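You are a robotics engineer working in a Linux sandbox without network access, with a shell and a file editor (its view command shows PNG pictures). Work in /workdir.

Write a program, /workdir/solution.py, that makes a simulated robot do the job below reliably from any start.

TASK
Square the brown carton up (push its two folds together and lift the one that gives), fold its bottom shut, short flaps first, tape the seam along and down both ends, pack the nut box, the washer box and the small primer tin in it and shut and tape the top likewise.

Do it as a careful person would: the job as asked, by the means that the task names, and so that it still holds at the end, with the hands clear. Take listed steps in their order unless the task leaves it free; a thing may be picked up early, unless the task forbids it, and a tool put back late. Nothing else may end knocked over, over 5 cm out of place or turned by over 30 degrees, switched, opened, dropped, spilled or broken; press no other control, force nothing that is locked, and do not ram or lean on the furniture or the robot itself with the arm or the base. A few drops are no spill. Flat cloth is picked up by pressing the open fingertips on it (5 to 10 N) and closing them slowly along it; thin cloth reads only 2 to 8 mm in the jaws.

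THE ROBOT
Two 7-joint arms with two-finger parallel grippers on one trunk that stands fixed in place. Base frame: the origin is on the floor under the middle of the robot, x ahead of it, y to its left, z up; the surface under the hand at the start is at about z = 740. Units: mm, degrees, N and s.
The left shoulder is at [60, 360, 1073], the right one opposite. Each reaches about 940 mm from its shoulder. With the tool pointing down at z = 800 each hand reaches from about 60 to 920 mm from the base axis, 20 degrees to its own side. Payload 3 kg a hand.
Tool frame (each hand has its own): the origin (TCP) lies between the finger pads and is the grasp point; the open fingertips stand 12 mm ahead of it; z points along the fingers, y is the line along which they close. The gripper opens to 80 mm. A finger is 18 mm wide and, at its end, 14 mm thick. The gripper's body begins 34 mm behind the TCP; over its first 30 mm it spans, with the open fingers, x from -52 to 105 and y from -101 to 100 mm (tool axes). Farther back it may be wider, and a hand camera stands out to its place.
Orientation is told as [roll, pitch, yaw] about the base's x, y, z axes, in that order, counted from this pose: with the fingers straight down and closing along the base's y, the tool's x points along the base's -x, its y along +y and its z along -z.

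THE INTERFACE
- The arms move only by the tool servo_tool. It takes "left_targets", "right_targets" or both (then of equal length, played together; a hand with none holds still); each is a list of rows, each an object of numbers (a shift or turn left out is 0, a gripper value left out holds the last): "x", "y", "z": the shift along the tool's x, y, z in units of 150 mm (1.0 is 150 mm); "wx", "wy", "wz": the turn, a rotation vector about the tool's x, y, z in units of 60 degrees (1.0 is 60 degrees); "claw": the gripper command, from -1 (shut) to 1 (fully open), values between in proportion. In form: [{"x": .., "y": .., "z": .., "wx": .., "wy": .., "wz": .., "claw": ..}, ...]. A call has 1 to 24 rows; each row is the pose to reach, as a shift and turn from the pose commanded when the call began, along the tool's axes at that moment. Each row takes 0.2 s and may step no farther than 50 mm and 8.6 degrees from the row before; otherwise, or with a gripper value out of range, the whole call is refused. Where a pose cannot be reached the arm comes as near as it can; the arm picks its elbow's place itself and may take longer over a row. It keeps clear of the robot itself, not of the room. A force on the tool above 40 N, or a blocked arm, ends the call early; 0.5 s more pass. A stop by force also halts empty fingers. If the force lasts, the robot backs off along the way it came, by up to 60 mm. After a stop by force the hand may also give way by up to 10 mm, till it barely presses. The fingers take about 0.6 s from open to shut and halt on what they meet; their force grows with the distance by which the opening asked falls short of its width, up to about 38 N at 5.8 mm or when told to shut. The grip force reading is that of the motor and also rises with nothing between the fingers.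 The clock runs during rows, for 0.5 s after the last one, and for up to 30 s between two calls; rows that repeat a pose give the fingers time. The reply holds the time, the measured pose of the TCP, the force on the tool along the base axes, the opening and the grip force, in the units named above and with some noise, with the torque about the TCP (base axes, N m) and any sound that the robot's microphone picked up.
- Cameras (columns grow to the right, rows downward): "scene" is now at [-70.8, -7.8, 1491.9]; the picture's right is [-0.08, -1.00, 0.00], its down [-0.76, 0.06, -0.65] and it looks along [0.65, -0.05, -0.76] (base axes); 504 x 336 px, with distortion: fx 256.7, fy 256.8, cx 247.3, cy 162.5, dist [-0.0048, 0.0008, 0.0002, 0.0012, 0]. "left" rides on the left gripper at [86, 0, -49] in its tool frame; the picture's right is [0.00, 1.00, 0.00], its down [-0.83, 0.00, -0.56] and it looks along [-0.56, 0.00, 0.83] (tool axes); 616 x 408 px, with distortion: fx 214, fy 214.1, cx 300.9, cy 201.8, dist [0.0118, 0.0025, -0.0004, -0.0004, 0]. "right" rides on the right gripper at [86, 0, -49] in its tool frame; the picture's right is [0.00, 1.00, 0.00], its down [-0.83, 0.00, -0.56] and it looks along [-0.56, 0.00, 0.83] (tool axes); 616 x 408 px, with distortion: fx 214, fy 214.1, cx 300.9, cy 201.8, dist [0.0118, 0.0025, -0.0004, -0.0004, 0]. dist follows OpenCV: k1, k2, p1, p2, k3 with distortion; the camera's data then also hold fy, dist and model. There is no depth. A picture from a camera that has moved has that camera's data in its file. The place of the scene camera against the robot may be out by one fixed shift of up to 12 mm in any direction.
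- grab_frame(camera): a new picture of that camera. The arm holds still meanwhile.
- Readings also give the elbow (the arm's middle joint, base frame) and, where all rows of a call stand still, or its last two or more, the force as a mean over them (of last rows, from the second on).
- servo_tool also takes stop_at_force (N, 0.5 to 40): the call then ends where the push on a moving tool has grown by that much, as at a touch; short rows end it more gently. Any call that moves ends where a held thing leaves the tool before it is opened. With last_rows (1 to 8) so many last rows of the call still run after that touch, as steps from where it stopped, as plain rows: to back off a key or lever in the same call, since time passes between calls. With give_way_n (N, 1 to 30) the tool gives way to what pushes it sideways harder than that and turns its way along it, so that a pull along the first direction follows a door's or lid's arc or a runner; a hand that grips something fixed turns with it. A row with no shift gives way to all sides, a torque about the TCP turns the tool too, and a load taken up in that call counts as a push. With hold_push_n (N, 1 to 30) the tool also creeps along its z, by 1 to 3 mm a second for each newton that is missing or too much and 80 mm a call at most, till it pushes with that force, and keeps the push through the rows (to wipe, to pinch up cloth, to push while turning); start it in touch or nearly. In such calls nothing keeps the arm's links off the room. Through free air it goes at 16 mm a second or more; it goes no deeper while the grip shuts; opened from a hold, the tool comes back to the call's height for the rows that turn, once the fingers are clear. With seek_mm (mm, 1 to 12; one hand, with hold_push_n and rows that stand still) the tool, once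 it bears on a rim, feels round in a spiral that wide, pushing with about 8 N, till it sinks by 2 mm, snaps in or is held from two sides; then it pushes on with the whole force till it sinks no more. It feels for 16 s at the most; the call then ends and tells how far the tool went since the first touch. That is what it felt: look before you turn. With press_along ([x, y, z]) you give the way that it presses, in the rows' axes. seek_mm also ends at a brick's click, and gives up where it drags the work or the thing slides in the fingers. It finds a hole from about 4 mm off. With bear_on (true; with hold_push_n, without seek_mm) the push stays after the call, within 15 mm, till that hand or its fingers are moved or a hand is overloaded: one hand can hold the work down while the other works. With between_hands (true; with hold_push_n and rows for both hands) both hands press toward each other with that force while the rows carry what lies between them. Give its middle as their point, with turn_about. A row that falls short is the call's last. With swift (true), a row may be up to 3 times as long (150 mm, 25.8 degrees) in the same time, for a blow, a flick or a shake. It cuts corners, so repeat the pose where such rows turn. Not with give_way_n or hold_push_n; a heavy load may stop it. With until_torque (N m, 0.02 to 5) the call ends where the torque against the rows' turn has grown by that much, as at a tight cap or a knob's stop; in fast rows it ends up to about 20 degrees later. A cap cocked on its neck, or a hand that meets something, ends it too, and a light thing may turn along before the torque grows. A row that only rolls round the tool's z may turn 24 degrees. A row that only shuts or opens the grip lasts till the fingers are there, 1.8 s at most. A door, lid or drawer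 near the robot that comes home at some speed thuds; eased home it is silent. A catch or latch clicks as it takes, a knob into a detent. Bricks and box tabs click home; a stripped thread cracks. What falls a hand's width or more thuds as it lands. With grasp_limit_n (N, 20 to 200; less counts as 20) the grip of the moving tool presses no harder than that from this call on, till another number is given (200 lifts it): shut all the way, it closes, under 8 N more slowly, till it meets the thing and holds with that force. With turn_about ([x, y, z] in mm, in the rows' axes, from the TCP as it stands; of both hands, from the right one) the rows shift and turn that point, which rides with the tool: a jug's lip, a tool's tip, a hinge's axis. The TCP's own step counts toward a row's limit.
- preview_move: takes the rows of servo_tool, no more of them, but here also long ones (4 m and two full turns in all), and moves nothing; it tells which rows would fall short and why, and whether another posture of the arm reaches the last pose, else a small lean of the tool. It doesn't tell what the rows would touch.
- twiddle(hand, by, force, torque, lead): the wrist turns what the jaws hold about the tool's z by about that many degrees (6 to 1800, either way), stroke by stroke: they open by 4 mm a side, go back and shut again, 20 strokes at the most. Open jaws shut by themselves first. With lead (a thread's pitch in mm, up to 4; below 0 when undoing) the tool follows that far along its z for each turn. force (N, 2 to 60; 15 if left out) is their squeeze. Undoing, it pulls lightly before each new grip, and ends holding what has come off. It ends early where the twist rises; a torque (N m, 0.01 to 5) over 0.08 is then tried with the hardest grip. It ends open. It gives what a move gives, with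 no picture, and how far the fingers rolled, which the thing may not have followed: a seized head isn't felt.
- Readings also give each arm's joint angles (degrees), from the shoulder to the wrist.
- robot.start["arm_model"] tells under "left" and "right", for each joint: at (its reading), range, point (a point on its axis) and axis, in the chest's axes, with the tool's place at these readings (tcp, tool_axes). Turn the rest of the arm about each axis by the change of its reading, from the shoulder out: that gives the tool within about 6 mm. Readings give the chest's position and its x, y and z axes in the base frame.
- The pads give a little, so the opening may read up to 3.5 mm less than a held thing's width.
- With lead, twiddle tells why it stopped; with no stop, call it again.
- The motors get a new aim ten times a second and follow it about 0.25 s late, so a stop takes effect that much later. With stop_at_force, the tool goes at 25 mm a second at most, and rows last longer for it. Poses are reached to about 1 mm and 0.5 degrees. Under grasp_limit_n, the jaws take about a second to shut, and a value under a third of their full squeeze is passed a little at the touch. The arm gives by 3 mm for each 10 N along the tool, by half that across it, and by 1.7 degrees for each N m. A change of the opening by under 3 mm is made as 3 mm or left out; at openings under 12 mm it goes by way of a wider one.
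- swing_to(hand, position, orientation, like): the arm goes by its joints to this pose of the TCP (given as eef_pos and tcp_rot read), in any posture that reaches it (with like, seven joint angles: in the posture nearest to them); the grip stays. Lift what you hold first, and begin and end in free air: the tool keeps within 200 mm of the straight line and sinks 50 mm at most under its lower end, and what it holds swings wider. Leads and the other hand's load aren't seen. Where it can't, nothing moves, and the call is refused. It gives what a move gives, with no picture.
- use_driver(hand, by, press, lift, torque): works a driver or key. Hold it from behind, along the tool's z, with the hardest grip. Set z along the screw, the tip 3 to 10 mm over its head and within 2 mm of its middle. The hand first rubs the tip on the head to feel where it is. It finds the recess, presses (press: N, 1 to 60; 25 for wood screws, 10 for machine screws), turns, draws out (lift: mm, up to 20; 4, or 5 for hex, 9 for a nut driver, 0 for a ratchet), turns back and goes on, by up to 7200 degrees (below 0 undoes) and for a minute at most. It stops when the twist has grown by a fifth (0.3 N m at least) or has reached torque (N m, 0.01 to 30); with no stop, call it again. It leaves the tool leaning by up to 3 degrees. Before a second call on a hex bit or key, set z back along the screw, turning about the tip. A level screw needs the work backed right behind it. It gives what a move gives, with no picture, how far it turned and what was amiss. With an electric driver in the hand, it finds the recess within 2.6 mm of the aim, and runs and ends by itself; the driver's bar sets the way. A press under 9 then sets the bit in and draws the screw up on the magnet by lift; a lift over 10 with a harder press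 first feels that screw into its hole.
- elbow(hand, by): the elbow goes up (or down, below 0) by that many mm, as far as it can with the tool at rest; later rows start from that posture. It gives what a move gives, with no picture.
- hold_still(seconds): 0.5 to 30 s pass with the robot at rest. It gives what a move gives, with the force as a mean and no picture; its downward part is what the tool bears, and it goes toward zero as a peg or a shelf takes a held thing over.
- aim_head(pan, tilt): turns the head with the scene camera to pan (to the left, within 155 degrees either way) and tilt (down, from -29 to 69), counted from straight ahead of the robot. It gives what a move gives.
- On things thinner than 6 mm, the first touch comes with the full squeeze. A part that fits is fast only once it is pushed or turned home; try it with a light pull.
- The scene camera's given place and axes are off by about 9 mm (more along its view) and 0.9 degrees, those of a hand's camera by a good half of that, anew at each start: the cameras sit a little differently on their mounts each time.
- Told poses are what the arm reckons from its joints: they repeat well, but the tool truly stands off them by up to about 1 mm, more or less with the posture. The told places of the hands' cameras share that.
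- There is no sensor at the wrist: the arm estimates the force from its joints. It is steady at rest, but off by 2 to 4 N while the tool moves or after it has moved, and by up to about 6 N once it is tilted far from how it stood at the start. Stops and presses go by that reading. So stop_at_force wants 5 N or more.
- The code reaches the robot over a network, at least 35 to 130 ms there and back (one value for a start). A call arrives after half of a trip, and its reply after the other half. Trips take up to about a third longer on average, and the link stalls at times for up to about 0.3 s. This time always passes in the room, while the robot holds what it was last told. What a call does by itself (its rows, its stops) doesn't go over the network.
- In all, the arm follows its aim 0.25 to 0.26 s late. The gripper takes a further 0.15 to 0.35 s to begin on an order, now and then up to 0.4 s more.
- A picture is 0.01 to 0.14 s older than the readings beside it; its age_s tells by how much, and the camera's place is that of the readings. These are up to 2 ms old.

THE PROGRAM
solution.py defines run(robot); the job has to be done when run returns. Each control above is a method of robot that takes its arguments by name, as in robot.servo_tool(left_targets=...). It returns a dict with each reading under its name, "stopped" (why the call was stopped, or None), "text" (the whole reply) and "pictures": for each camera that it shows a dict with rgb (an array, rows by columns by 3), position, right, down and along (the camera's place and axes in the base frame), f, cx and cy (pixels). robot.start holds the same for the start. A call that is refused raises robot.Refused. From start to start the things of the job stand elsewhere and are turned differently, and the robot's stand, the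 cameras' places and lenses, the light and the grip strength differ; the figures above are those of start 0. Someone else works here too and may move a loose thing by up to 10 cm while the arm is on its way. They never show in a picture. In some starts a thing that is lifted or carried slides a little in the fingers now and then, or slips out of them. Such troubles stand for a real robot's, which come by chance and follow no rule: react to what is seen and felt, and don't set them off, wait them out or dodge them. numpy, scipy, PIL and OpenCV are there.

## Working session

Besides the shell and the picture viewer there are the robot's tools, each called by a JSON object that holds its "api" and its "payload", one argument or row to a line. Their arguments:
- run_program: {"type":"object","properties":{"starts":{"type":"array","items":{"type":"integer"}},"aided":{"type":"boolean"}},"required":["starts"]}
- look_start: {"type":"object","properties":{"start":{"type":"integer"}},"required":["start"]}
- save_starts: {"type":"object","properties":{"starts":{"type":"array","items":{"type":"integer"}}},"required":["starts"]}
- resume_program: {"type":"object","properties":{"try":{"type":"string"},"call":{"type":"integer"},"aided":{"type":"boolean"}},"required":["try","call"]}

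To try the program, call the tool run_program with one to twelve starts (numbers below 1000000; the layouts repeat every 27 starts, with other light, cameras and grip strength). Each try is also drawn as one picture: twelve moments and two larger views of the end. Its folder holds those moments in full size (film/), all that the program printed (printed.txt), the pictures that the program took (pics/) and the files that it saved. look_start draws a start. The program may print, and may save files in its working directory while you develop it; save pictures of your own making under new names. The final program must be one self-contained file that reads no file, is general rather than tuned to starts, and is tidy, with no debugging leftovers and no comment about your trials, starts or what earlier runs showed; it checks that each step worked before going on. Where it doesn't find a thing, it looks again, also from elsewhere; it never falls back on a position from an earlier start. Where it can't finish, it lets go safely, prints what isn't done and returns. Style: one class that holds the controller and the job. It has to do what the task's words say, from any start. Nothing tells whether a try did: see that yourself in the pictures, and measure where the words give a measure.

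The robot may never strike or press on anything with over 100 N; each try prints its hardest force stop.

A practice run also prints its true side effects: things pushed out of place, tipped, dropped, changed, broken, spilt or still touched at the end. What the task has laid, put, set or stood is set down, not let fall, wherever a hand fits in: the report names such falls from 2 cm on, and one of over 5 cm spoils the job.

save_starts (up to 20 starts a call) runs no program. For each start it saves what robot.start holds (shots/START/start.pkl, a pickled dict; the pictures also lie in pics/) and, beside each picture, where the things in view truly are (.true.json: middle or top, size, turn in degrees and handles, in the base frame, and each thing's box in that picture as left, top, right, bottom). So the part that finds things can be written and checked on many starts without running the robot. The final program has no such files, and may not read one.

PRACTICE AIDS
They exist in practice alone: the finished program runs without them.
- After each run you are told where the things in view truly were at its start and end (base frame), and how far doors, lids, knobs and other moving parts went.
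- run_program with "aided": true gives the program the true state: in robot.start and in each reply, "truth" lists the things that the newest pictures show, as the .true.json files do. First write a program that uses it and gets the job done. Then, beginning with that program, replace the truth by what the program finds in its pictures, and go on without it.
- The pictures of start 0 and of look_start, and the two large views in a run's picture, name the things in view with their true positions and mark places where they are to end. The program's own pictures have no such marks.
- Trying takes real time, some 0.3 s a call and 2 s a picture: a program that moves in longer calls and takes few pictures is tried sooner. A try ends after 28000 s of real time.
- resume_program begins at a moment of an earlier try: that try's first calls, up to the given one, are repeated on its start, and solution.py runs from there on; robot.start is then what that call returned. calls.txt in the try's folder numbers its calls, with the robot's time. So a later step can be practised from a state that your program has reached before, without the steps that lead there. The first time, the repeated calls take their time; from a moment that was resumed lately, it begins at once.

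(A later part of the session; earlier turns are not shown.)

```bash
            along, normal = cos(angle) * Z - sin(angle) * out, cos(angle) * out + sin(angle) * Z
            hinge = middle + 26 * d + (HALF_LONG + back) * out + (SHORT_HINGE + lift) * Z
            return self.tip_on(hinge + radius * along + BOARD * normal, normal,
                               rot(d, -side * lean) @ frame(-Z, -d))

        self.approach(pushing, (0, 25, 50), 0)
        self.follow(pushing, [(0, 25), (0, 8)], step=20)
        self.follow(pushing, [(angle,) for angle in np.linspace(0, 128, 24)])
        self.carton[SHORT_FLAPS] = 61
        self.follow(pushing, [(100,), (85,), (70, 4, 10), (60, 8, 40), (60, 20, 110)])
        self.inspect()
        self.expect(self.carton[SHORT_FLAPS].min() > 48, "a short flap did not stay folded")

    def fold_long_flaps(self):
        """Crease both long flaps over the short ones, which the right hand first holds down."""
        middle, u, d = self.axes()
        start = self.carton[BACK] if self.carton[BACK] > 8 else 0

        def holding_back_flap(angle, back=0.0, lift=0.0):
            turn = rot(u, angle)
            hinge = middle + HALF_WIDE * d + (LONG_HINGE + lift) * Z
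            return (hinge + turn @ (-(106 + back) * u + BOARD / 2 * d + 72 * Z),
                    turn @ frame(sin(68) * u - cos(68) * Z, Z))

        def on_short_flaps(height):
            return self.tip_on(middle + (SHORT_HINGE + BOARD + height) * Z, Z,
                               rot(u, 26) @ frame(-Z, d))

        def on_front_flap(angle, back=0.0, lift=0.0):
            radius = np.interp(angle, [0, 30, 55], [80, 62, 56])
            along, normal = cos(angle) * Z + sin(angle) * d, sin(angle) * Z - cos(angle) * d
            hinge = middle + 15 * u - (HALF_WIDE + back) * d + (LONG_HINGE + lift) * Z
            return self.tip_on(hinge + radius * along + BOARD * normal, normal,
                               rot(u, 48) @ frame(-Z, d))

        self.travel({"left": holding_back_flap(start, 60, 40), "right": on_short_flaps(150)}, 80)
        self.move({"left": [holding_back_flap(start, 50), holding_back_flap(start)]}, 20, 36)
        self.expect(0.8 < self.grip("left", 0) < 8, "the back flap is not in the fingers")
        if start < 20:
            self.move({"right": [on_short_flaps(55)]})
            self.move({"right": [on_short_flaps(-4)]}, step=8)
        self.move({"left": [holding_back_flap(angle) for angle in np.linspace(start, 45, 14)]})
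        self.carton[4:] = 46, 87, 35, 87
        self.move({"right": [on_short_flaps(130), on_front_flap(0, 50, 90), on_front_flap(0, 30),
                             on_front_flap(0, 8)]}, opening=60)
        self.move({"right": [on_front_flap(angle) for angle in np.linspace(0, 95, 20)]})
        self.move({"left": [holding_back_flap(angle) for angle in np.linspace(45, 70, 6)]})
        self.move({"right": [on_front_flap(*setting) for setting in
                             ((75, 0, 3), (60, 0, 6), (45, 10, 10), (45, 60, 80))]})
        self.move({"left": [holding_back_flap(angle) for angle in np.linspace(70, 35, 6)]})
        self.grip("left", 36)
        self.move({"left": [holding_back_flap(35, 50), holding_back_flap(20, 60, 80)]})
        self.inspect()
        self.expect(self.carton[[FRONT, BACK]].min() > 26, "a long flap did not stay folded")

    def on_seam(self, height, aside=0.0, spot=None):
        """The left hand with a finger on each long flap, at the near end of the seam."""
        middle, u, d = self.axes(spot)
        return self.tip_on(middle - 98 * u + aside * d + (LID + height) * Z, Z,
                           rot(d, -8) @ frame(-Z, -u))

    def on_back_flap(self, height, spot=None):
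        """The left hand on the back flap, leaning out of the gun's way."""
        middle, u, d = self.axes(spot)
        return self.tip_on(middle + 50 * u + 62 * d + (LID + height) * Z, Z,
                           rot(u, -35) @ frame(-Z, d))

    def turn_for_taping(self):
        """Point the seam at the robot, where the gun can run all along it."""
        origin, in_hand = np.zeros(3), (-DOWN @ GUN_GRIP, DOWN)
        poses = [("left", self.on_seam(95, spot=origin)), ("left", self.on_back_flap(40, origin))]
        for stroke in ((END + 28, -TAB, 92), (-END - 12, -TAB, 15), (-END - 12, 0, 20)):
            poses.append(("right", self.tool_for(self.gun_pose(*stroke, origin), in_hand)))
        self.turn_carton(self.best_spot(
            range(-4, 21, 4), [(-100, -85), (-100, 85)],
            [((-125, -125), (125, 125)), ((-60, -180), (30, 180)), ((125, -110), (200, 30))], poses))

    # ------------------------------------------------------------------ carrying

    @staticmethod
    def tool_for(pose, in_hand):
        """The tool's pose that brings a held thing to this pose."""
        tool = pose[1] @ in_hand[1].T
        return pose[0] - tool @ in_hand[0], tool

    def grasps(self, name, for_packing):
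        """Ways to take a thing as it lies, as (awkwardness, pose) pairs."""
        pose, (length, _, height) = self.things[name], self.sizes[name]
        if name == GUN:
            return [(0, (placed(pose, GUN_GRIP), pose[1] @ DOWN))]
        found = []
        leans = [(0, 0)] if for_packing else product((0, 10, 20, 30), (0, -10, 10))
        for heading, (lean, tilt) in product(range(0, 360, 15 if name == TIN else 180), leans):
            x = rot(Z, heading) @ pose[1][:, 0]
            ahead = 0 if name == TIN else min(53.5 - length / 2, 16) if for_packing else -lean / 2
            place = pose[0] + ahead * x + (height - (4.5 if for_packing else 7)) * Z
            found.append((lean + 2.5 * abs(tilt) - 2 * x[1],
                          (place, frame(-Z, x) @ rot(X, tilt) @ rot(Y, lean))))
        return found

    def choose_grasp(self, name, hands, for_packing=False):
        """The least awkward (hand, pose, opening) that is in reach and touches nothing else."""
        heights, found = self.relief(7, name), []
        for opening in (min(80, self.sizes[name][1] + 24), self.sizes[name][1] + 12):
            opening = 45 if name == GUN else opening
            body = self.hand_points(opening)
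            for (cost, pose), hand in product(self.grasps(name, for_packing), hands):
                points = placed(pose, body)
                span = self.span(hand, pose[0], pose[1][:, 2])
                if span < SPAN[1] and np.all(points[:, 2] > heights[cells(points)] + 3):
                    found.append((cost + max(0, span - 680) - opening, hand, pose, opening))
        for _, hand, pose, opening in sorted(found, key=lambda grasp: grasp[0]):
            joints, (low, high) = self.posture(hand, pose), np.transpose(self.arms[hand]["range"])
            if np.all((joints > low + 14) & (joints < high - 14)) and abs(joints[2]) < 30:
                return hand, pose, opening
        return None

    def pick(self, name, hands, for_packing=False):
        """Go over a thing, make sure that it still lies there, grip and lift it."""
        for _ in range(4):
            grasp = self.choose_grasp(name, hands, for_packing)
            self.expect(grasp, f"no hand can get at the {name}")
            hand, (place, tool), opening = grasp
            over = self.aim[hand][0] - place
            if np.linalg.norm(over - 70 * Z) < 12 and np.abs(self.aim[hand][1] - tool).max() < 0.15:
                break
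            self.travel({hand: (place + 70 * Z, tool)}, 80)
            self.locate(name, hand)
        else:
            raise RuntimeError(f"the {name} is not where it was seen")
        self.move({hand: [(place + 60 * Z, tool), (place + 30 * Z, tool)]}, 15, opening)
        self.move({hand: [(place, tool)]}, step=10)
        width = 22 if name == GUN else self.sizes[name][1]
        self.expect(abs(self.grip(hand, 0, 200 if name == GUN else 26) - width) < 5,
                    f"the {name} is not in the fingers")
        origin, axes = self.things.pop(name)
        self.held[hand] = name, ((origin - place) @ tool, tool.T @ axes)
        self.shift(hand, 30 * Z, step=12)
        return hand

    def lower(self, hand, pose, opening):
        """Lower the held thing to a pose, or till it touches down sooner, and let it go."""
        self.move({hand: [(pose[0] + 16 * Z, pose[1])]}, step=15)
        self.move({hand: [pose]}, step=4, stop_at_force=9)
        name, in_hand = self.held.pop(hand)
        self.grip(hand, opening)
        return name, in_hand

    def put_down(self, hand, pose):
        """Set the held thing down on the table."""
        name, in_hand = self.held[hand]
        place, tool = self.tool_for(pose, in_hand)
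        self.travel({hand: (place + 40 * Z, tool)})
        self.check_hold(hand)
        place, tool = self.tool_for(pose, self.held[hand][1])
        self.lower(hand, (place, tool), 45 if name == GUN else self.sizes[name][1] + 20)
        self.things[name] = pose
        self.shift(hand, 70 * Z, step=25)
        self.locate(name, hand)

    def free_place(self, hand):
        """A pose for the held thing on an open part of the table, handy for the left hand."""
        name, in_hand = self.held[hand]
        lying = TABLE * Z, np.eye(3)
        fingers = in_hand[1].T @ Z
        heading = in_hand[1].T @ X
        ahead = -np.degrees(np.arctan2(heading[1], heading[0]))
        x, y, yaw = self.best_spot(
            [ahead + (120 if fingers[2] < -0.999 else 20 if hand == "right" else -20)],
            [(-60, -60), (-60, 60), (60, -60), (60, 60)], [((-60, -70), (60, 70))],
            [(hand, self.tool_for(lying, in_hand)), ("left", (lying[0] - 60 * Z, DOWN))], name)
        return np.array([x, y, TABLE]), rot(Z, yaw)

    def bring_near(self, name):
        """Move a thing that the left hand cannot take from straight above to where it can."""
        if not self.choose_grasp(name, ["left"], True):
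            hand = self.pick(name, list(SIDES) if self.stance == "lying" else ["left"])
            self.put_down(hand, self.free_place(hand))

    # ------------------------------------------------------------------ taping

    def gun_pose(self, along, height, slope, spot=None):
        """The gun with its roller over the seam and its handle raised by `slope` toward -u."""
        middle, u, d = self.axes(spot)
        axes = frame(-d, cos(slope) * u - sin(slope) * Z)
        return middle + along * u + (LID + height) * Z - axes @ ROLLER, axes

    def run_gun(self):
        """Roll the tape up the far wall, along the seam and down the near wall, and cut it."""
        middle, u, d = self.axes()
        slip, radius = 0.0, ROLLER_RADIUS

        def holding(along, height, slope):
            return self.tool_for(self.gun_pose(along + slip, height, slope), self.held["right"][1])

        def roll(*strokes, step=10):
            self.move({"right": [holding(*stroke) for stroke in strokes]}, step)

        self.travel({"right": holding(END + 28, 40, 92)})
        self.check_hold("right")
        roll((END + 28, 30, 92), (END + 28, -TAB, 92), step=20)
        unloaded = self.force("right")
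        for press in (7, 10, 13, 16, 19):
            roll((END + radius - press, -TAB, 92), step=5)
            if "rip" in self.heard:
                break
        self.expect("rip" in self.heard, "the tape did not take on the far wall")
        roller = placed(self.pose("right"), placed(self.held["right"][1], ROLLER))
        slip = (roller - middle) @ u - END - radius
        roll((END + 3, -TAB, 92), (END + 3, -3, 92), (END + 3, 6, 92), (END, 11, 92),
             (END - 12, 10.5, 92))
        for along in (END - 20, END - 30, 50):
            name, (origin, axes) = self.held["right"]
            excess = self.force("right")[2] - unloaded[2] - 8
            self.held["right"] = name, (origin + np.clip(excess / 7, -2, 3) * axes[:, 0], axes)
            roll((along, 10.3, 92))

        place, tool = self.aim["left"]
        self.move({"left": [(place + 40 * Z - 20 * u, tool), (place + 50 * Z + 160 * d, tool)]})
        self.travel({"left": self.on_back_flap(40)}, 76)
        self.move({"left": [self.on_back_flap(-7)]}, step=8)

        roll((-40, 10, 65), (-80, 8.5, 45), (-110, 7, 30), step=15)
        roll((-END + 2, 7.5, 25), (-END - 6, 7, 20), (-END - 10.5, 2, 20), (-END - 12, -5, 20),
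             (-END - 10.5, -18, 18), step=8)
        roll((-END - 10, -38, 15), (-END - 9.5, -TAB - 3, 15), step=8)
        for slope in (51, 57, 63):
            roll(*[(-END - 9.5, -TAB - 3, slope - less) for less in (24, 12, 0) if slope == 51 or not less],
                 step=15)
            if "snap" in self.heard:
                break
        self.expect("snap" in self.heard, "the tape was not cut")
        roll((-END - 32, -TAB, 48), step=15)
        self.shift("left", 60 * Z)

    def tape_seam(self):
        """Hold the long flaps shut with the left hand and tape them with the right."""
        if self.seam_taped():
            return
        between = FLAP * (sin(self.carton[FRONT]) - sin(self.carton[BACK])) / 2
        self.travel({"left": self.on_seam(95, between),
                     "right": (self.things[GUN][0] + 220 * Z - 60 * X, DOWN)}, 80)
        self.locate(GUN, "right")
        self.move({"left": [self.on_seam(37)]}, step=10)
        self.move({"left": [self.on_seam(22), self.on_seam(-4.5)]}, 8, 56)
        self.carton[4:] = 90
        home = self.things[GUN]
        self.pick(GUN, ["right"])
        self.gun_home = self.gun_home or home
        self.run_gun()

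    def return_gun(self):
        """Put the gun back where it lay, and see that the tape holds the flaps shut."""
        if not self.held:
            self.locate(GUN, "right")
            self.pick(GUN, ["right"])
        self.put_down("right", self.gun_home)
        self.gun_home = None
        self.inspect()
        self.expect(self.seam_taped(), "the tape does not hold the seam shut")

    # ------------------------------------------------------------------ packing

    def turn_upright(self):
        """Clamp the long walls between both hands and roll the carton onto its taped bottom."""
        start = self.carton[:3].copy()
        half_high = (MIDDLE["bottom up"] + LID) / 2 + 1
        goal = self.best_spot(
            [0], [(-115, 0)], [((-150, -90), (150, 90)), ((-110, -200), (110, 200))],
            [("left", (np.array([0, 100, TABLE + 70]), frame(-Y, Z))),
             ("left", (np.array([-60, 100, TABLE + 70]), DOWN))])

        def clamping(side, roll, gap, lift):
            x, y, yaw = start + (goal - start) * roll / 180
            turn = rot(Z, yaw) @ rot(Y, roll)
            height = TABLE + abs(cos(roll)) * half_high + sin(roll) * END + lift
            place, tool = self.tips_on_wall(
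                np.array([0, side * (HALF_WIDE + BOARD + gap), 24]), -side * Y, -Z,
                np.interp(roll, [0, 90, 180], [-12, 0, 16]))
            return np.array([x, y, height]) + turn @ place, turn @ tool

        self.approach(clamping, (0, 50, 120), 70)
        self.follow(clamping, [(0, 20, 60), (0, 12, 0)], step=25)
        self.follow(clamping, [(0, -6, 0), (0, -6, 10)], step=7)
        self.follow(clamping, [(roll, -6, 10) for roll in np.linspace(0, 180, 29)], step=25)
        self.stance, self.carton = "upright", np.r_[goal, 90, 0, 0, 0, 0]
        self.follow(clamping, [(180, -6, 0), (180, 12, 0)], step=5)
        self.follow(clamping, [(180, 18, 40), (180, 60, 160)])
        self.inspect()

    def packing_pose(self, side, across, height, spot=None):
        """The left hand in the carton, toward one long wall, with its camera toward the other."""
        middle, _, d = self.axes(spot)
        return (middle + side * across * d) * (1, 1, 0) + (TABLE + height) * Z, frame(-Z, -side * d)

    def turn_for_packing(self):
        """Bring the open carton within reach of the left hand, clear of the goods."""
        poses = [("left", self.packing_pose(side, 25, 232, np.zeros(3))) for side in (-1, 1)]
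        palm = box_points([((-35, -100, 0), (35, 100, 0)), ((-50, -22, 0), (50, 22, 0))], 4)
        keep_free = [placed(self.things[name], palm * (1, 0.45 if name == TIN else 1, 1))
                     for name in GOODS]
        self.turn_carton(self.best_spot(
            range(-82, -49, 8), [(-80, -60), (80, -60)], [((-END, -90), (END, 90))], poses,
            keep_free=keep_free))

    def pack(self, name):
        """Set the boxes end to end between the short bottom flaps, and the tin on the nut box."""
        side = 1 if name == WASHERS else -1
        middle = self.axes()[0]
        self.travel({"right": (np.array([middle[0], middle[1] - 260, TABLE + 330]),
                               frame(-Z, -Y) @ rot(Y, -20))})
        if name not in self.things:
            self.locate(name, "left")
        self.bring_near(name)
        self.pick(name, ["left"], True)
        hang = self.held["left"][1][0][2]
        rim = LID + LONG_HINGE + FLAP
        self.travel({"left": self.packing_pose(side, 21, rim + hang + 12)})
        self.check_hold("left")
        ahead, _, hang = self.held["left"][1][0] * (-1, 1, 1)
        across = 28 if name == TIN else HALF_WIDE - 2.5 - self.sizes[name][0] / 2 - ahead
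        self.expect(21 < across < 36, f"the {name} has slid in the fingers")
        across = min(across, 31)
        floor = BOARD + (self.sizes[NUTS][2] if name == TIN else 0)
        self.move({"left": [self.packing_pose(side, across - 8, rim + hang + 8),
                            self.packing_pose(side, across - 8, rim + 5),
                            self.packing_pose(side, min(across + 1, 27), rim - 30),
                            self.packing_pose(side, min(across + 1, 27), rim - 55),
                            self.packing_pose(side, across, rim - 75)]}, step=12)
        # Any lower than this, the wrist would lean on the tips of the flaps.
        lowest = rim - 152
        self.lower("left", self.packing_pose(side, across, max(floor + hang, lowest)),
                   self.sizes[name][1] + 16)
        self.move({"left": [self.packing_pose(side, 27, 120), self.packing_pose(side, 20, 230)]}, 30)
        self.expect(self.lies_inside(name), f"the {name} is not in the carton")

    # ------------------------------------------------------------------ the job

    @staticmethod
    def expect(condition, complaint):
        if not condition:
            raise RuntimeError(complaint)

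    def steps(self):
        """The job as (what it achieves, method, arguments)."""
        def shutting(end):
            return [(f"fold the short {end} flaps", self.fold_short_flaps),
                    (f"turn the {end} seam toward the robot", self.turn_for_taping),
                    (f"fold the long {end} flaps", self.fold_long_flaps),
                    (f"tape the {end}", self.tape_seam),
                    ("put the tape gun back", self.return_gun)]

        return [("find the things", self.survey),
                *[(f"bring the {name} within reach", self.bring_near, name) for name in GOODS],
                ("make room for the carton", self.slide_flat),
                ("square the carton up", self.square_up),
                ("stand the carton bottom up", self.stand_bottom_up),
                *shutting("bottom"),
                ("turn the carton upright", self.turn_upright),
                ("turn the carton toward the goods", self.turn_for_packing),
                *[(f"pack the {name}", self.pack, name) for name in GOODS],
                *shutting("top")]

    def work(self):
        for _, step, *arguments in self.steps():
            step(*arguments)


def run(robot):
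    CartonPacker(robot).work()
E
python3 -c "
import pickle; s=pickle.load(open('shots/0/start.pkl','rb')); print(s.keys()); print({k:v for k,v in s['pictures']['left'].items() if k!='rgb'}); import scipy,cv2,numpy,sys; print(scipy.__version__,cv2.__version__,numpy.__version__,sys.version)"
```

```text
dict_keys(['stopped', 'text', 'time_s', 'left_eef_pos', 'left_tcp_rot', 'left_contact_force', 'left_ft_torque', 'left_opening', 'left_grip_force', 'left_joint angles', 'left_elbow', 'right_eef_pos', 'right_tcp_rot', 'right_contact_force', 'right_ft_torque', 'right_opening', 'right_grip_force', 'right_joint angles', 'right_elbow', 'chest position', 'chest axes', 'head pan, tilt', 'pictures', 'arm_model'])
{'position': array([ 535.7,  204.3, 1042.9]), 'right': array([0.0011, 1.    , 0.0013]), 'down': array([ 0.8274, -0.0017,  0.5617]), 'along': array([ 5.616e-01,  4.000e-04, -8.274e-01]), 'f': 214.0, 'cx': 300.9, 'cy': 201.8, 'fy': 214.1, 'dist': array([ 0.0118,  0.0025, -0.0004, -0.0004,  0.    ]), 'model': 'radial', 'age_s': 0.041}
1.16.1 4.12.0 2.3.5 3.13.15 (main, Aug  5 2026, 12:25:43) [GCC 15.3.0]
```

```bash
cd /workdir; ls; wc -l src/*; cat src/a_head.py src/b_motion.py
```

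```text
dev
pics
runs
shots
solution.py
src
start0
  102 src/a_head.py
  194 src/b_motion.py
  536 src/d_job.py
  832 total
"""Erect a flat carton, tape its bottom, pack three things in it, shut and tape its top.

Lengths are in mm and angles in degrees. A pose is (position, axes) in the base frame.
The carton's axes are u (along its long walls), d (across them, level) and Z (up).
"""
from itertools import product

import cv2
import numpy as np
from scipy.optimize import least_squares
from scipy.spatial.transform import Rotation

X, Y, Z = np.eye(3)
SIDES = {"left": 1, "right": -1}
DOWN = np.diag([-1.0, 1.0, -1.0])
TABLE = 740.0

# The robot: fingertip, wrist, usable span from shoulder to wrist, and the hand as boxes.
TIP, WRIST_BACK, WRIST_ASIDE, SPAN = 12.4, 207.0, 88.0, (265.0, 706.0)
HAND_BOXES = [((-22, -102, -118), (22, 102, -35)), ((-52, -22, -80), (-20, 22, -44)),
              ((20, -22, -72), (105, 22, -45)), ((-50, -50, -260), (50, 50, -118))]

# The carton: inner half sizes, board, flap, and the hinges' distance from the walls' middle.
HALF_LONG, HALF_WIDE, BOARD, FLAP = 120.0, 85.0, 3.3, 86.5
LONG_HINGE, SHORT_HINGE = 50.5, 47.0
END, LID = HALF_LONG + BOARD, LONG_HINGE + BOARD / 2
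MIDDLE = {"lying": HALF_WIDE + BOARD, "bottom up": 136.5, "upright": LID}
RACK, SHORT_FLAPS, FRONT, BACK = 3, [5, 7], 4, 6

# The loose things: sizes, and places on the gun counted from the middle of its underside.
NUTS, WASHERS, TIN, GUN = "nut box", "washer box", "small primer tin", "tape gun"
GOODS = (NUTS, WASHERS, TIN)
SIZES = {NUTS: (85, 52, 38), WASHERS: (75, 48, 32), TIN: (54, 54, 40), GUN: (307, 125, 58)}
GUN_BOXES = [((-153, -29, 0), (-16, -7, 50)), ((-16, -50, 0), (91, 63, 58)),
             ((91, -63, 0), (154, 0, 58))]
GUN_GRIP, ROLLER = np.array([-38.0, -18.0, 29.0]), np.array([141.5, -50.5, 29.0])
ROLLER_RADIUS, TAB = 12.0, 60.0

# The part of the room that is mapped from above: its corner, cell size and cell counts.
MAP_CORNER, CELL, MAP_SHAPE = np.array([200.0, -950.0]), 2.0, (475, 725)


def unit(v):
    return v / np.linalg.norm(v, axis=-1, keepdims=True)


def cos(angle):
    return np.cos(np.radians(angle))


def sin(angle):
    return np.sin(np.radians(angle))


def rot(axis, angle):
    return Rotation.from_rotvec(axis * angle, degrees=True).as_matrix()


def frame(z, x):
    """Tool axes with the fingers along z and the camera on the side of x."""
    x = unit(x - z * (x @ z))
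    return np.column_stack([x, np.cross(z, x), z])


def placed(pose, points):
    return pose[0] + np.asarray(points, float) @ pose[1].T


def box_points(boxes, pitch=15.0):
    """Points that fill boxes given by their two far corners."""
    grids = [np.meshgrid(*[np.linspace(a, b, 2 + int(abs(b - a) / pitch)) for a, b in zip(*box)])
             for box in boxes]
    return np.vstack([np.stack(grid, -1).reshape(-1, len(grid)) for grid in grids])


def cells(points):
    """Rows and columns of the map under these points."""
    index = np.rint((points[..., :2] - MAP_CORNER) / CELL).astype(int)
    return tuple(np.moveaxis(np.clip(index, 0, np.array(MAP_SHAPE) - 1), -1, 0))


class CartonPacker:
    """Moves the arms, finds things in the pictures and does the job step by step."""

    def __init__(self, robot):
        self.robot = robot
        self.readings = robot.start
        self.arms = robot.start["arm_model"]
        self.chest = np.array(robot.start["chest position"], float)
        self.aim = {hand: self.pose(hand) for hand in SIDES}
        self.heard = ""
        self.mounts = {hand: np.zeros(6) for hand in SIDES}
        self.random = np.random.default_rng(0)
        self.backdrop = np.full(MAP_SHAPE, TABLE, np.float32)
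        self.table_edge = None
        self.things = {}    # name: pose of each thing that lies loose on the table
        self.sizes = dict(SIZES)
        self.held = {}      # hand: (name, pose in the tool's axes)
        self.stance = "lying"
        self.carton = None  # x, y, yaw, corner angle, then front, right, back and left flap
        self.gun_home = None

    # ------------------------------------------------------------------ arms

    def pose(self, hand):
        turn = Rotation.from_euler("xyz", self.readings[hand + "_tcp_rot"], degrees=True)
        return np.array(self.readings[hand + "_eef_pos"], float), turn.as_matrix() @ DOWN

    def force(self, hand):
        return np.array(self.readings[hand + "_contact_force"], float)

    def row(self, hand, pose, opening):
        origin, axes = self.aim[hand]
        turn = Rotation.from_matrix(axes.T @ pose[1]).as_rotvec(degrees=True)
        values = [*((pose[0] - origin) @ axes / 150), *(turn / 60)]
        if opening is not None:
            values.append(opening / 40 - 1)
        return dict(zip(("x", "y", "z", "wx", "wy", "wz", "claw"), map(float, values)))

    def move(self, ways, step=40.0, opening=None, **options):
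        """Lead the hands together through their lists of poses, by at most `step` a row."""
        fine = {hand: [self.aim[hand]] for hand in ways}
        for goals in zip(*ways.values()):
            legs = [(way, way[-1], goal[0] - way[-1][0],
                     Rotation.from_matrix(way[-1][1].T @ goal[1]).as_rotvec(degrees=True))
                    for way, goal in zip(fine.values(), goals)]
            count = 1 + int(max(max(np.linalg.norm(shift) / step, np.linalg.norm(turn) / 8.4)
                                for _, _, shift, turn in legs))
            for way, (origin, axes), shift, turn in legs:
                way += [(origin + k * shift, axes @ rot(turn, k))
                        for k in np.arange(1, count + 1) / count]
        self.heard = ""
        for first in range(1, max(map(len, fine.values())), 24):
            part = {hand: way[first:first + 24] for hand, way in fine.items()}
            rows = {hand + "_targets": [self.row(hand, pose, opening) for pose in way]
                    for hand, way in part.items()}
            self.readings = self.robot.servo_tool(**rows, **options)
            self.review({hand: way[-1] for hand, way in part.items()}, "stop_at_force" in options)
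            if self.readings["stopped"]:
                break

    def review(self, goals, touch_expected):
        """Note sounds, lost loads and the hands' new aims; raise if the call went wrong."""
        text, stopped = self.readings["text"], self.readings["stopped"]
        self.heard += "".join(line for line in text.splitlines() if line.startswith("heard"))
        lost = [self.held.pop(hand)[0] for hand in list(self.held)
                if self.readings[hand + "_opening"] < 12
                or (hand in goals and "left the tool" in (stopped or ""))]
        missed = False
        for hand, goal in goals.items():
            place, axes = self.pose(hand)
            miss = np.linalg.norm(place - goal[0]) + 100 * np.abs(axes - goal[1]).max()
            short = f"{hand} hand out of reach" in text
            self.aim[hand] = (place, axes) if stopped or (short and miss > 3) else goal
            missed |= short and miss > 15
        if lost:
            raise RuntimeError(f"the {lost[0]} slipped out of the fingers")
        if missed or (stopped and not touch_expected):
            raise RuntimeError(stopped or "a pose was out of reach")

    def shift(self, hand, by, **options):
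        self.move({hand: [(self.aim[hand][0] + by, self.aim[hand][1])]}, **options)

    def grip(self, hand, opening, squeeze=200):
        self.move({hand: [self.aim[hand]] * 2}, opening=opening, grasp_limit_n=squeeze)
        return self.readings[hand + "_opening"]

    def forward(self, hand, joints):
        """The tool's pose and the joints' points and axes at these joint angles."""
        arm, turn, shift, points, axes = self.arms[hand], np.eye(3), self.chest, [], []
        for axis, point, angle in zip(arm["axis"], arm["point"], np.radians(joints - arm["at"])):
            points.append(turn @ point + shift)
            axes.append(turn @ axis)
            turn = turn @ cv2.Rodrigues(np.array(axis) * angle)[0]
            shift = points[-1] - turn @ point
        tool = turn @ np.transpose(arm["tool_axes"])
        return turn @ arm["tcp"] + shift, tool, np.array(points), np.array(axes)

    def posture(self, hand, pose):
        """Joint angles for a pose, with the elbow up and the joints far from their ends."""
        arm, found = self.arms[hand], []
        low, high = np.transpose(arm["range"])
        wrist, sense = pose[0] - WRIST_BACK * pose[1][:, 2] - arm["point"][0], arm["axis"][0][2]
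        for forearm in (0, 110, -110):
            bearing = sense * np.degrees(np.arctan2(wrist[1], wrist[0]))
            joints = np.array([bearing, 20, 0, 110, forearm, 70, -45])
            tool = self.forward(hand, joints)[1]
            x = Rotation.align_vectors(tool[:, 2], pose[1][:, 2])[0].apply(pose[1][:, 0]) @ tool
            joints[6] += sense * np.degrees(np.arctan2(x[1], x[0]))
            for count in range(60):
                place, tool, points, axes = self.forward(hand, joints)
                miss = np.r_[(pose[0] - place) / 300, cv2.Rodrigues(pose[1] @ tool.T)[0].ravel()]
                slope = np.vstack([np.cross(axes, place - points).T / 300, axes.T])
                inverse = slope.T @ np.linalg.inv(slope @ slope.T + 1e-3 * np.eye(6))
                used = (2 * joints - low - high) / (high - low)
                ease = -0.25 * (used ** 5 + 0.25 * np.eye(7)[2] * used) * (count < 50)
                change = inverse @ (miss - slope @ ease) + ease
                change /= max(1.0, 4 * np.abs(change).max())
                joints = np.clip(joints + np.degrees(change), low, high)
            found.append((100 * np.linalg.norm(miss) + np.sum(used ** 6) + 0.75 * used[2] ** 2,
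                          joints))
        return min(found, key=lambda pair: pair[0])[1]

    def span(self, hand, place, fingers):
        """Distance from shoulder to wrist with the TCP at `place` and the fingers that way."""
        arm = place - WRIST_BACK * fingers - self.chest - self.arms[hand]["point"][0]
        across = np.linalg.norm(np.cross(arm, fingers), axis=-1)
        return np.hypot(arm @ fingers, across - WRIST_ASIDE)

    def bulk(self, name):
        """Boxes that enclose a thing, in its own axes."""
        length, width, height = self.sizes[name]
        whole = (-length / 2, -width / 2, 0), (length / 2, width / 2, height)
        return GUN_BOXES if name == GUN else [whole]

    @staticmethod
    def hand_points(opening):
        half = opening / 2
        finger = [((-9, half, -10), (9, half + 14, TIP)), ((-10, half, -35), (10, half + 32, -14))]
        return np.vstack([box_points(HAND_BOXES + finger), box_points(finger) * (1, -1, 1)])

    def relief(self, margin, without=None):
        """A map of the heights of all that stands on the table, grown sideways by `margin`."""
        solids = [placed(pose, box_points([box], 999)) for name, pose in self.things.items()
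                  if name != without for box in self.bulk(name)]
        if self.carton is not None and without != "carton":
            solids.append(self.carton_shape(self.carton)[1].reshape(-1, 3))
        heights = self.backdrop
        for corners in solids:
            outline = cv2.convexHull(np.int32(np.column_stack(cells(corners)[::-1])))
            block = cv2.fillConvexPoly(np.zeros_like(heights), outline, corners[:, 2].max())
            heights = np.maximum(heights, block)
        size = 1 + 2 * round(margin / CELL)
        return cv2.dilate(heights, cv2.getStructuringElement(cv2.MORPH_ELLIPSE, (size, size)))

    def travel(self, goals, opening=None):
        """Take hands to poses over whatever is in the way, turning them as the joints allow."""
        heights, plans, count = self.relief(40), {}, 2
        for hand, goal in goals.items():
            now = np.array(self.readings[hand + "_joint angles"], float)
            plans[hand] = now, self.posture(hand, goal) - now
            tools = Rotation.from_matrix([self.forward(hand, now + k * plans[hand][1])[1]
                                          for k in np.linspace(0, 1, 9)])
            turn = 8 * np.degrees((tools[:-1].inv() * tools[1:]).magnitude()).max()
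            distance = np.linalg.norm(goal[0] - self.aim[hand][0])
            count = max(count, 2 + int(max(turn / 8, distance / 40)))
        ways = {}
        for hand, (now, change) in plans.items():
            body, share = self.hand_points(80), np.linspace(0, 1, count)
            if hand in self.held:
                name, in_hand = self.held[hand]
                body = np.vstack([body, placed(in_hand, box_points(self.bulk(name)))])
            (start, first), (end, last) = self.aim[hand], goals[hand]
            tools = [first, *[self.forward(hand, now + k * change)[1] for k in share[1:-1]], last]
            ways[hand] = [self.cleared(hand, start + k * (end - start), tool, body, heights)
                          for k, tool in zip(share, tools)] + [goals[hand]]
        self.move(ways, 49, opening)
        for hand in goals:
            if np.linalg.norm(self.pose(hand)[0] - self.aim[hand][0]) > 1.5:
                self.aim[hand] = self.pose(hand)[0], self.aim[hand][1]

    def cleared(self, hand, place, tool, body, heights):
        """The pose raised till the hand clears the relief, and drawn in till it is in reach."""
        tool = frame(unit(tool[:, 2]), tool[:, 0])
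        inward = unit((self.chest + self.arms[hand]["point"][0] - place) * (1, 1, 0))
        for _ in range(2):
            points = placed((place, tool), body)
            place = place + Z * max(0.0, np.max(heights[cells(points)] + 22 - points[:, 2]))
            for _ in range(4):
                place = place + inward * max(0.0, self.span(hand, place, tool[:, 2]) - SPAN[1])
        return place, tool

    def best_spot(self, yaws, rests, needs, poses, without="carton", keep_free=()):
        """The x, y, yaw on the table with the most room and reach to spare for some work.

        In the axes of the spot: `rests` are points that have to be over the table, `needs`
        rectangles that have to be free, and `poses` (hand, pose) pairs to be reached.
        """
        free = self.relief(0, without) < TABLE + 1
        for points in keep_free:
            free[cells(points)] = False
        room = CELL * (cv2.distanceTransform(np.uint8(free), cv2.DIST_L2, 5)
                       - cv2.distanceTransform(np.uint8(~free), cv2.DIST_L2, 5))
        spots = box_points([((400, -450), (780, 350))], 8) @ np.eye(2, 3)
        needs, found = box_points(needs, 25) @ np.eye(2, 3), []
        for yaw in yaws:
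            turn = rot(Z, yaw)
            spare = [room[cells(spots[:, None] + needs @ turn.T)].min(1),
                     spots[:, 0] + np.min(np.array(rests) @ turn[0, :2]) - self.table_edge]
            for hand, (place, tool) in poses:
                span = self.span(hand, spots + turn @ place, turn @ tool[:, 2])
                spare += [1.5 * (SPAN[1] - span) + 10, span - SPAN[0]]
            risk = np.exp(-np.array(spare) / 12).sum(0)
            found.append((risk.min(), *spots[risk.argmin(), :2], yaw))
        return np.array(min(found)[1:])
```

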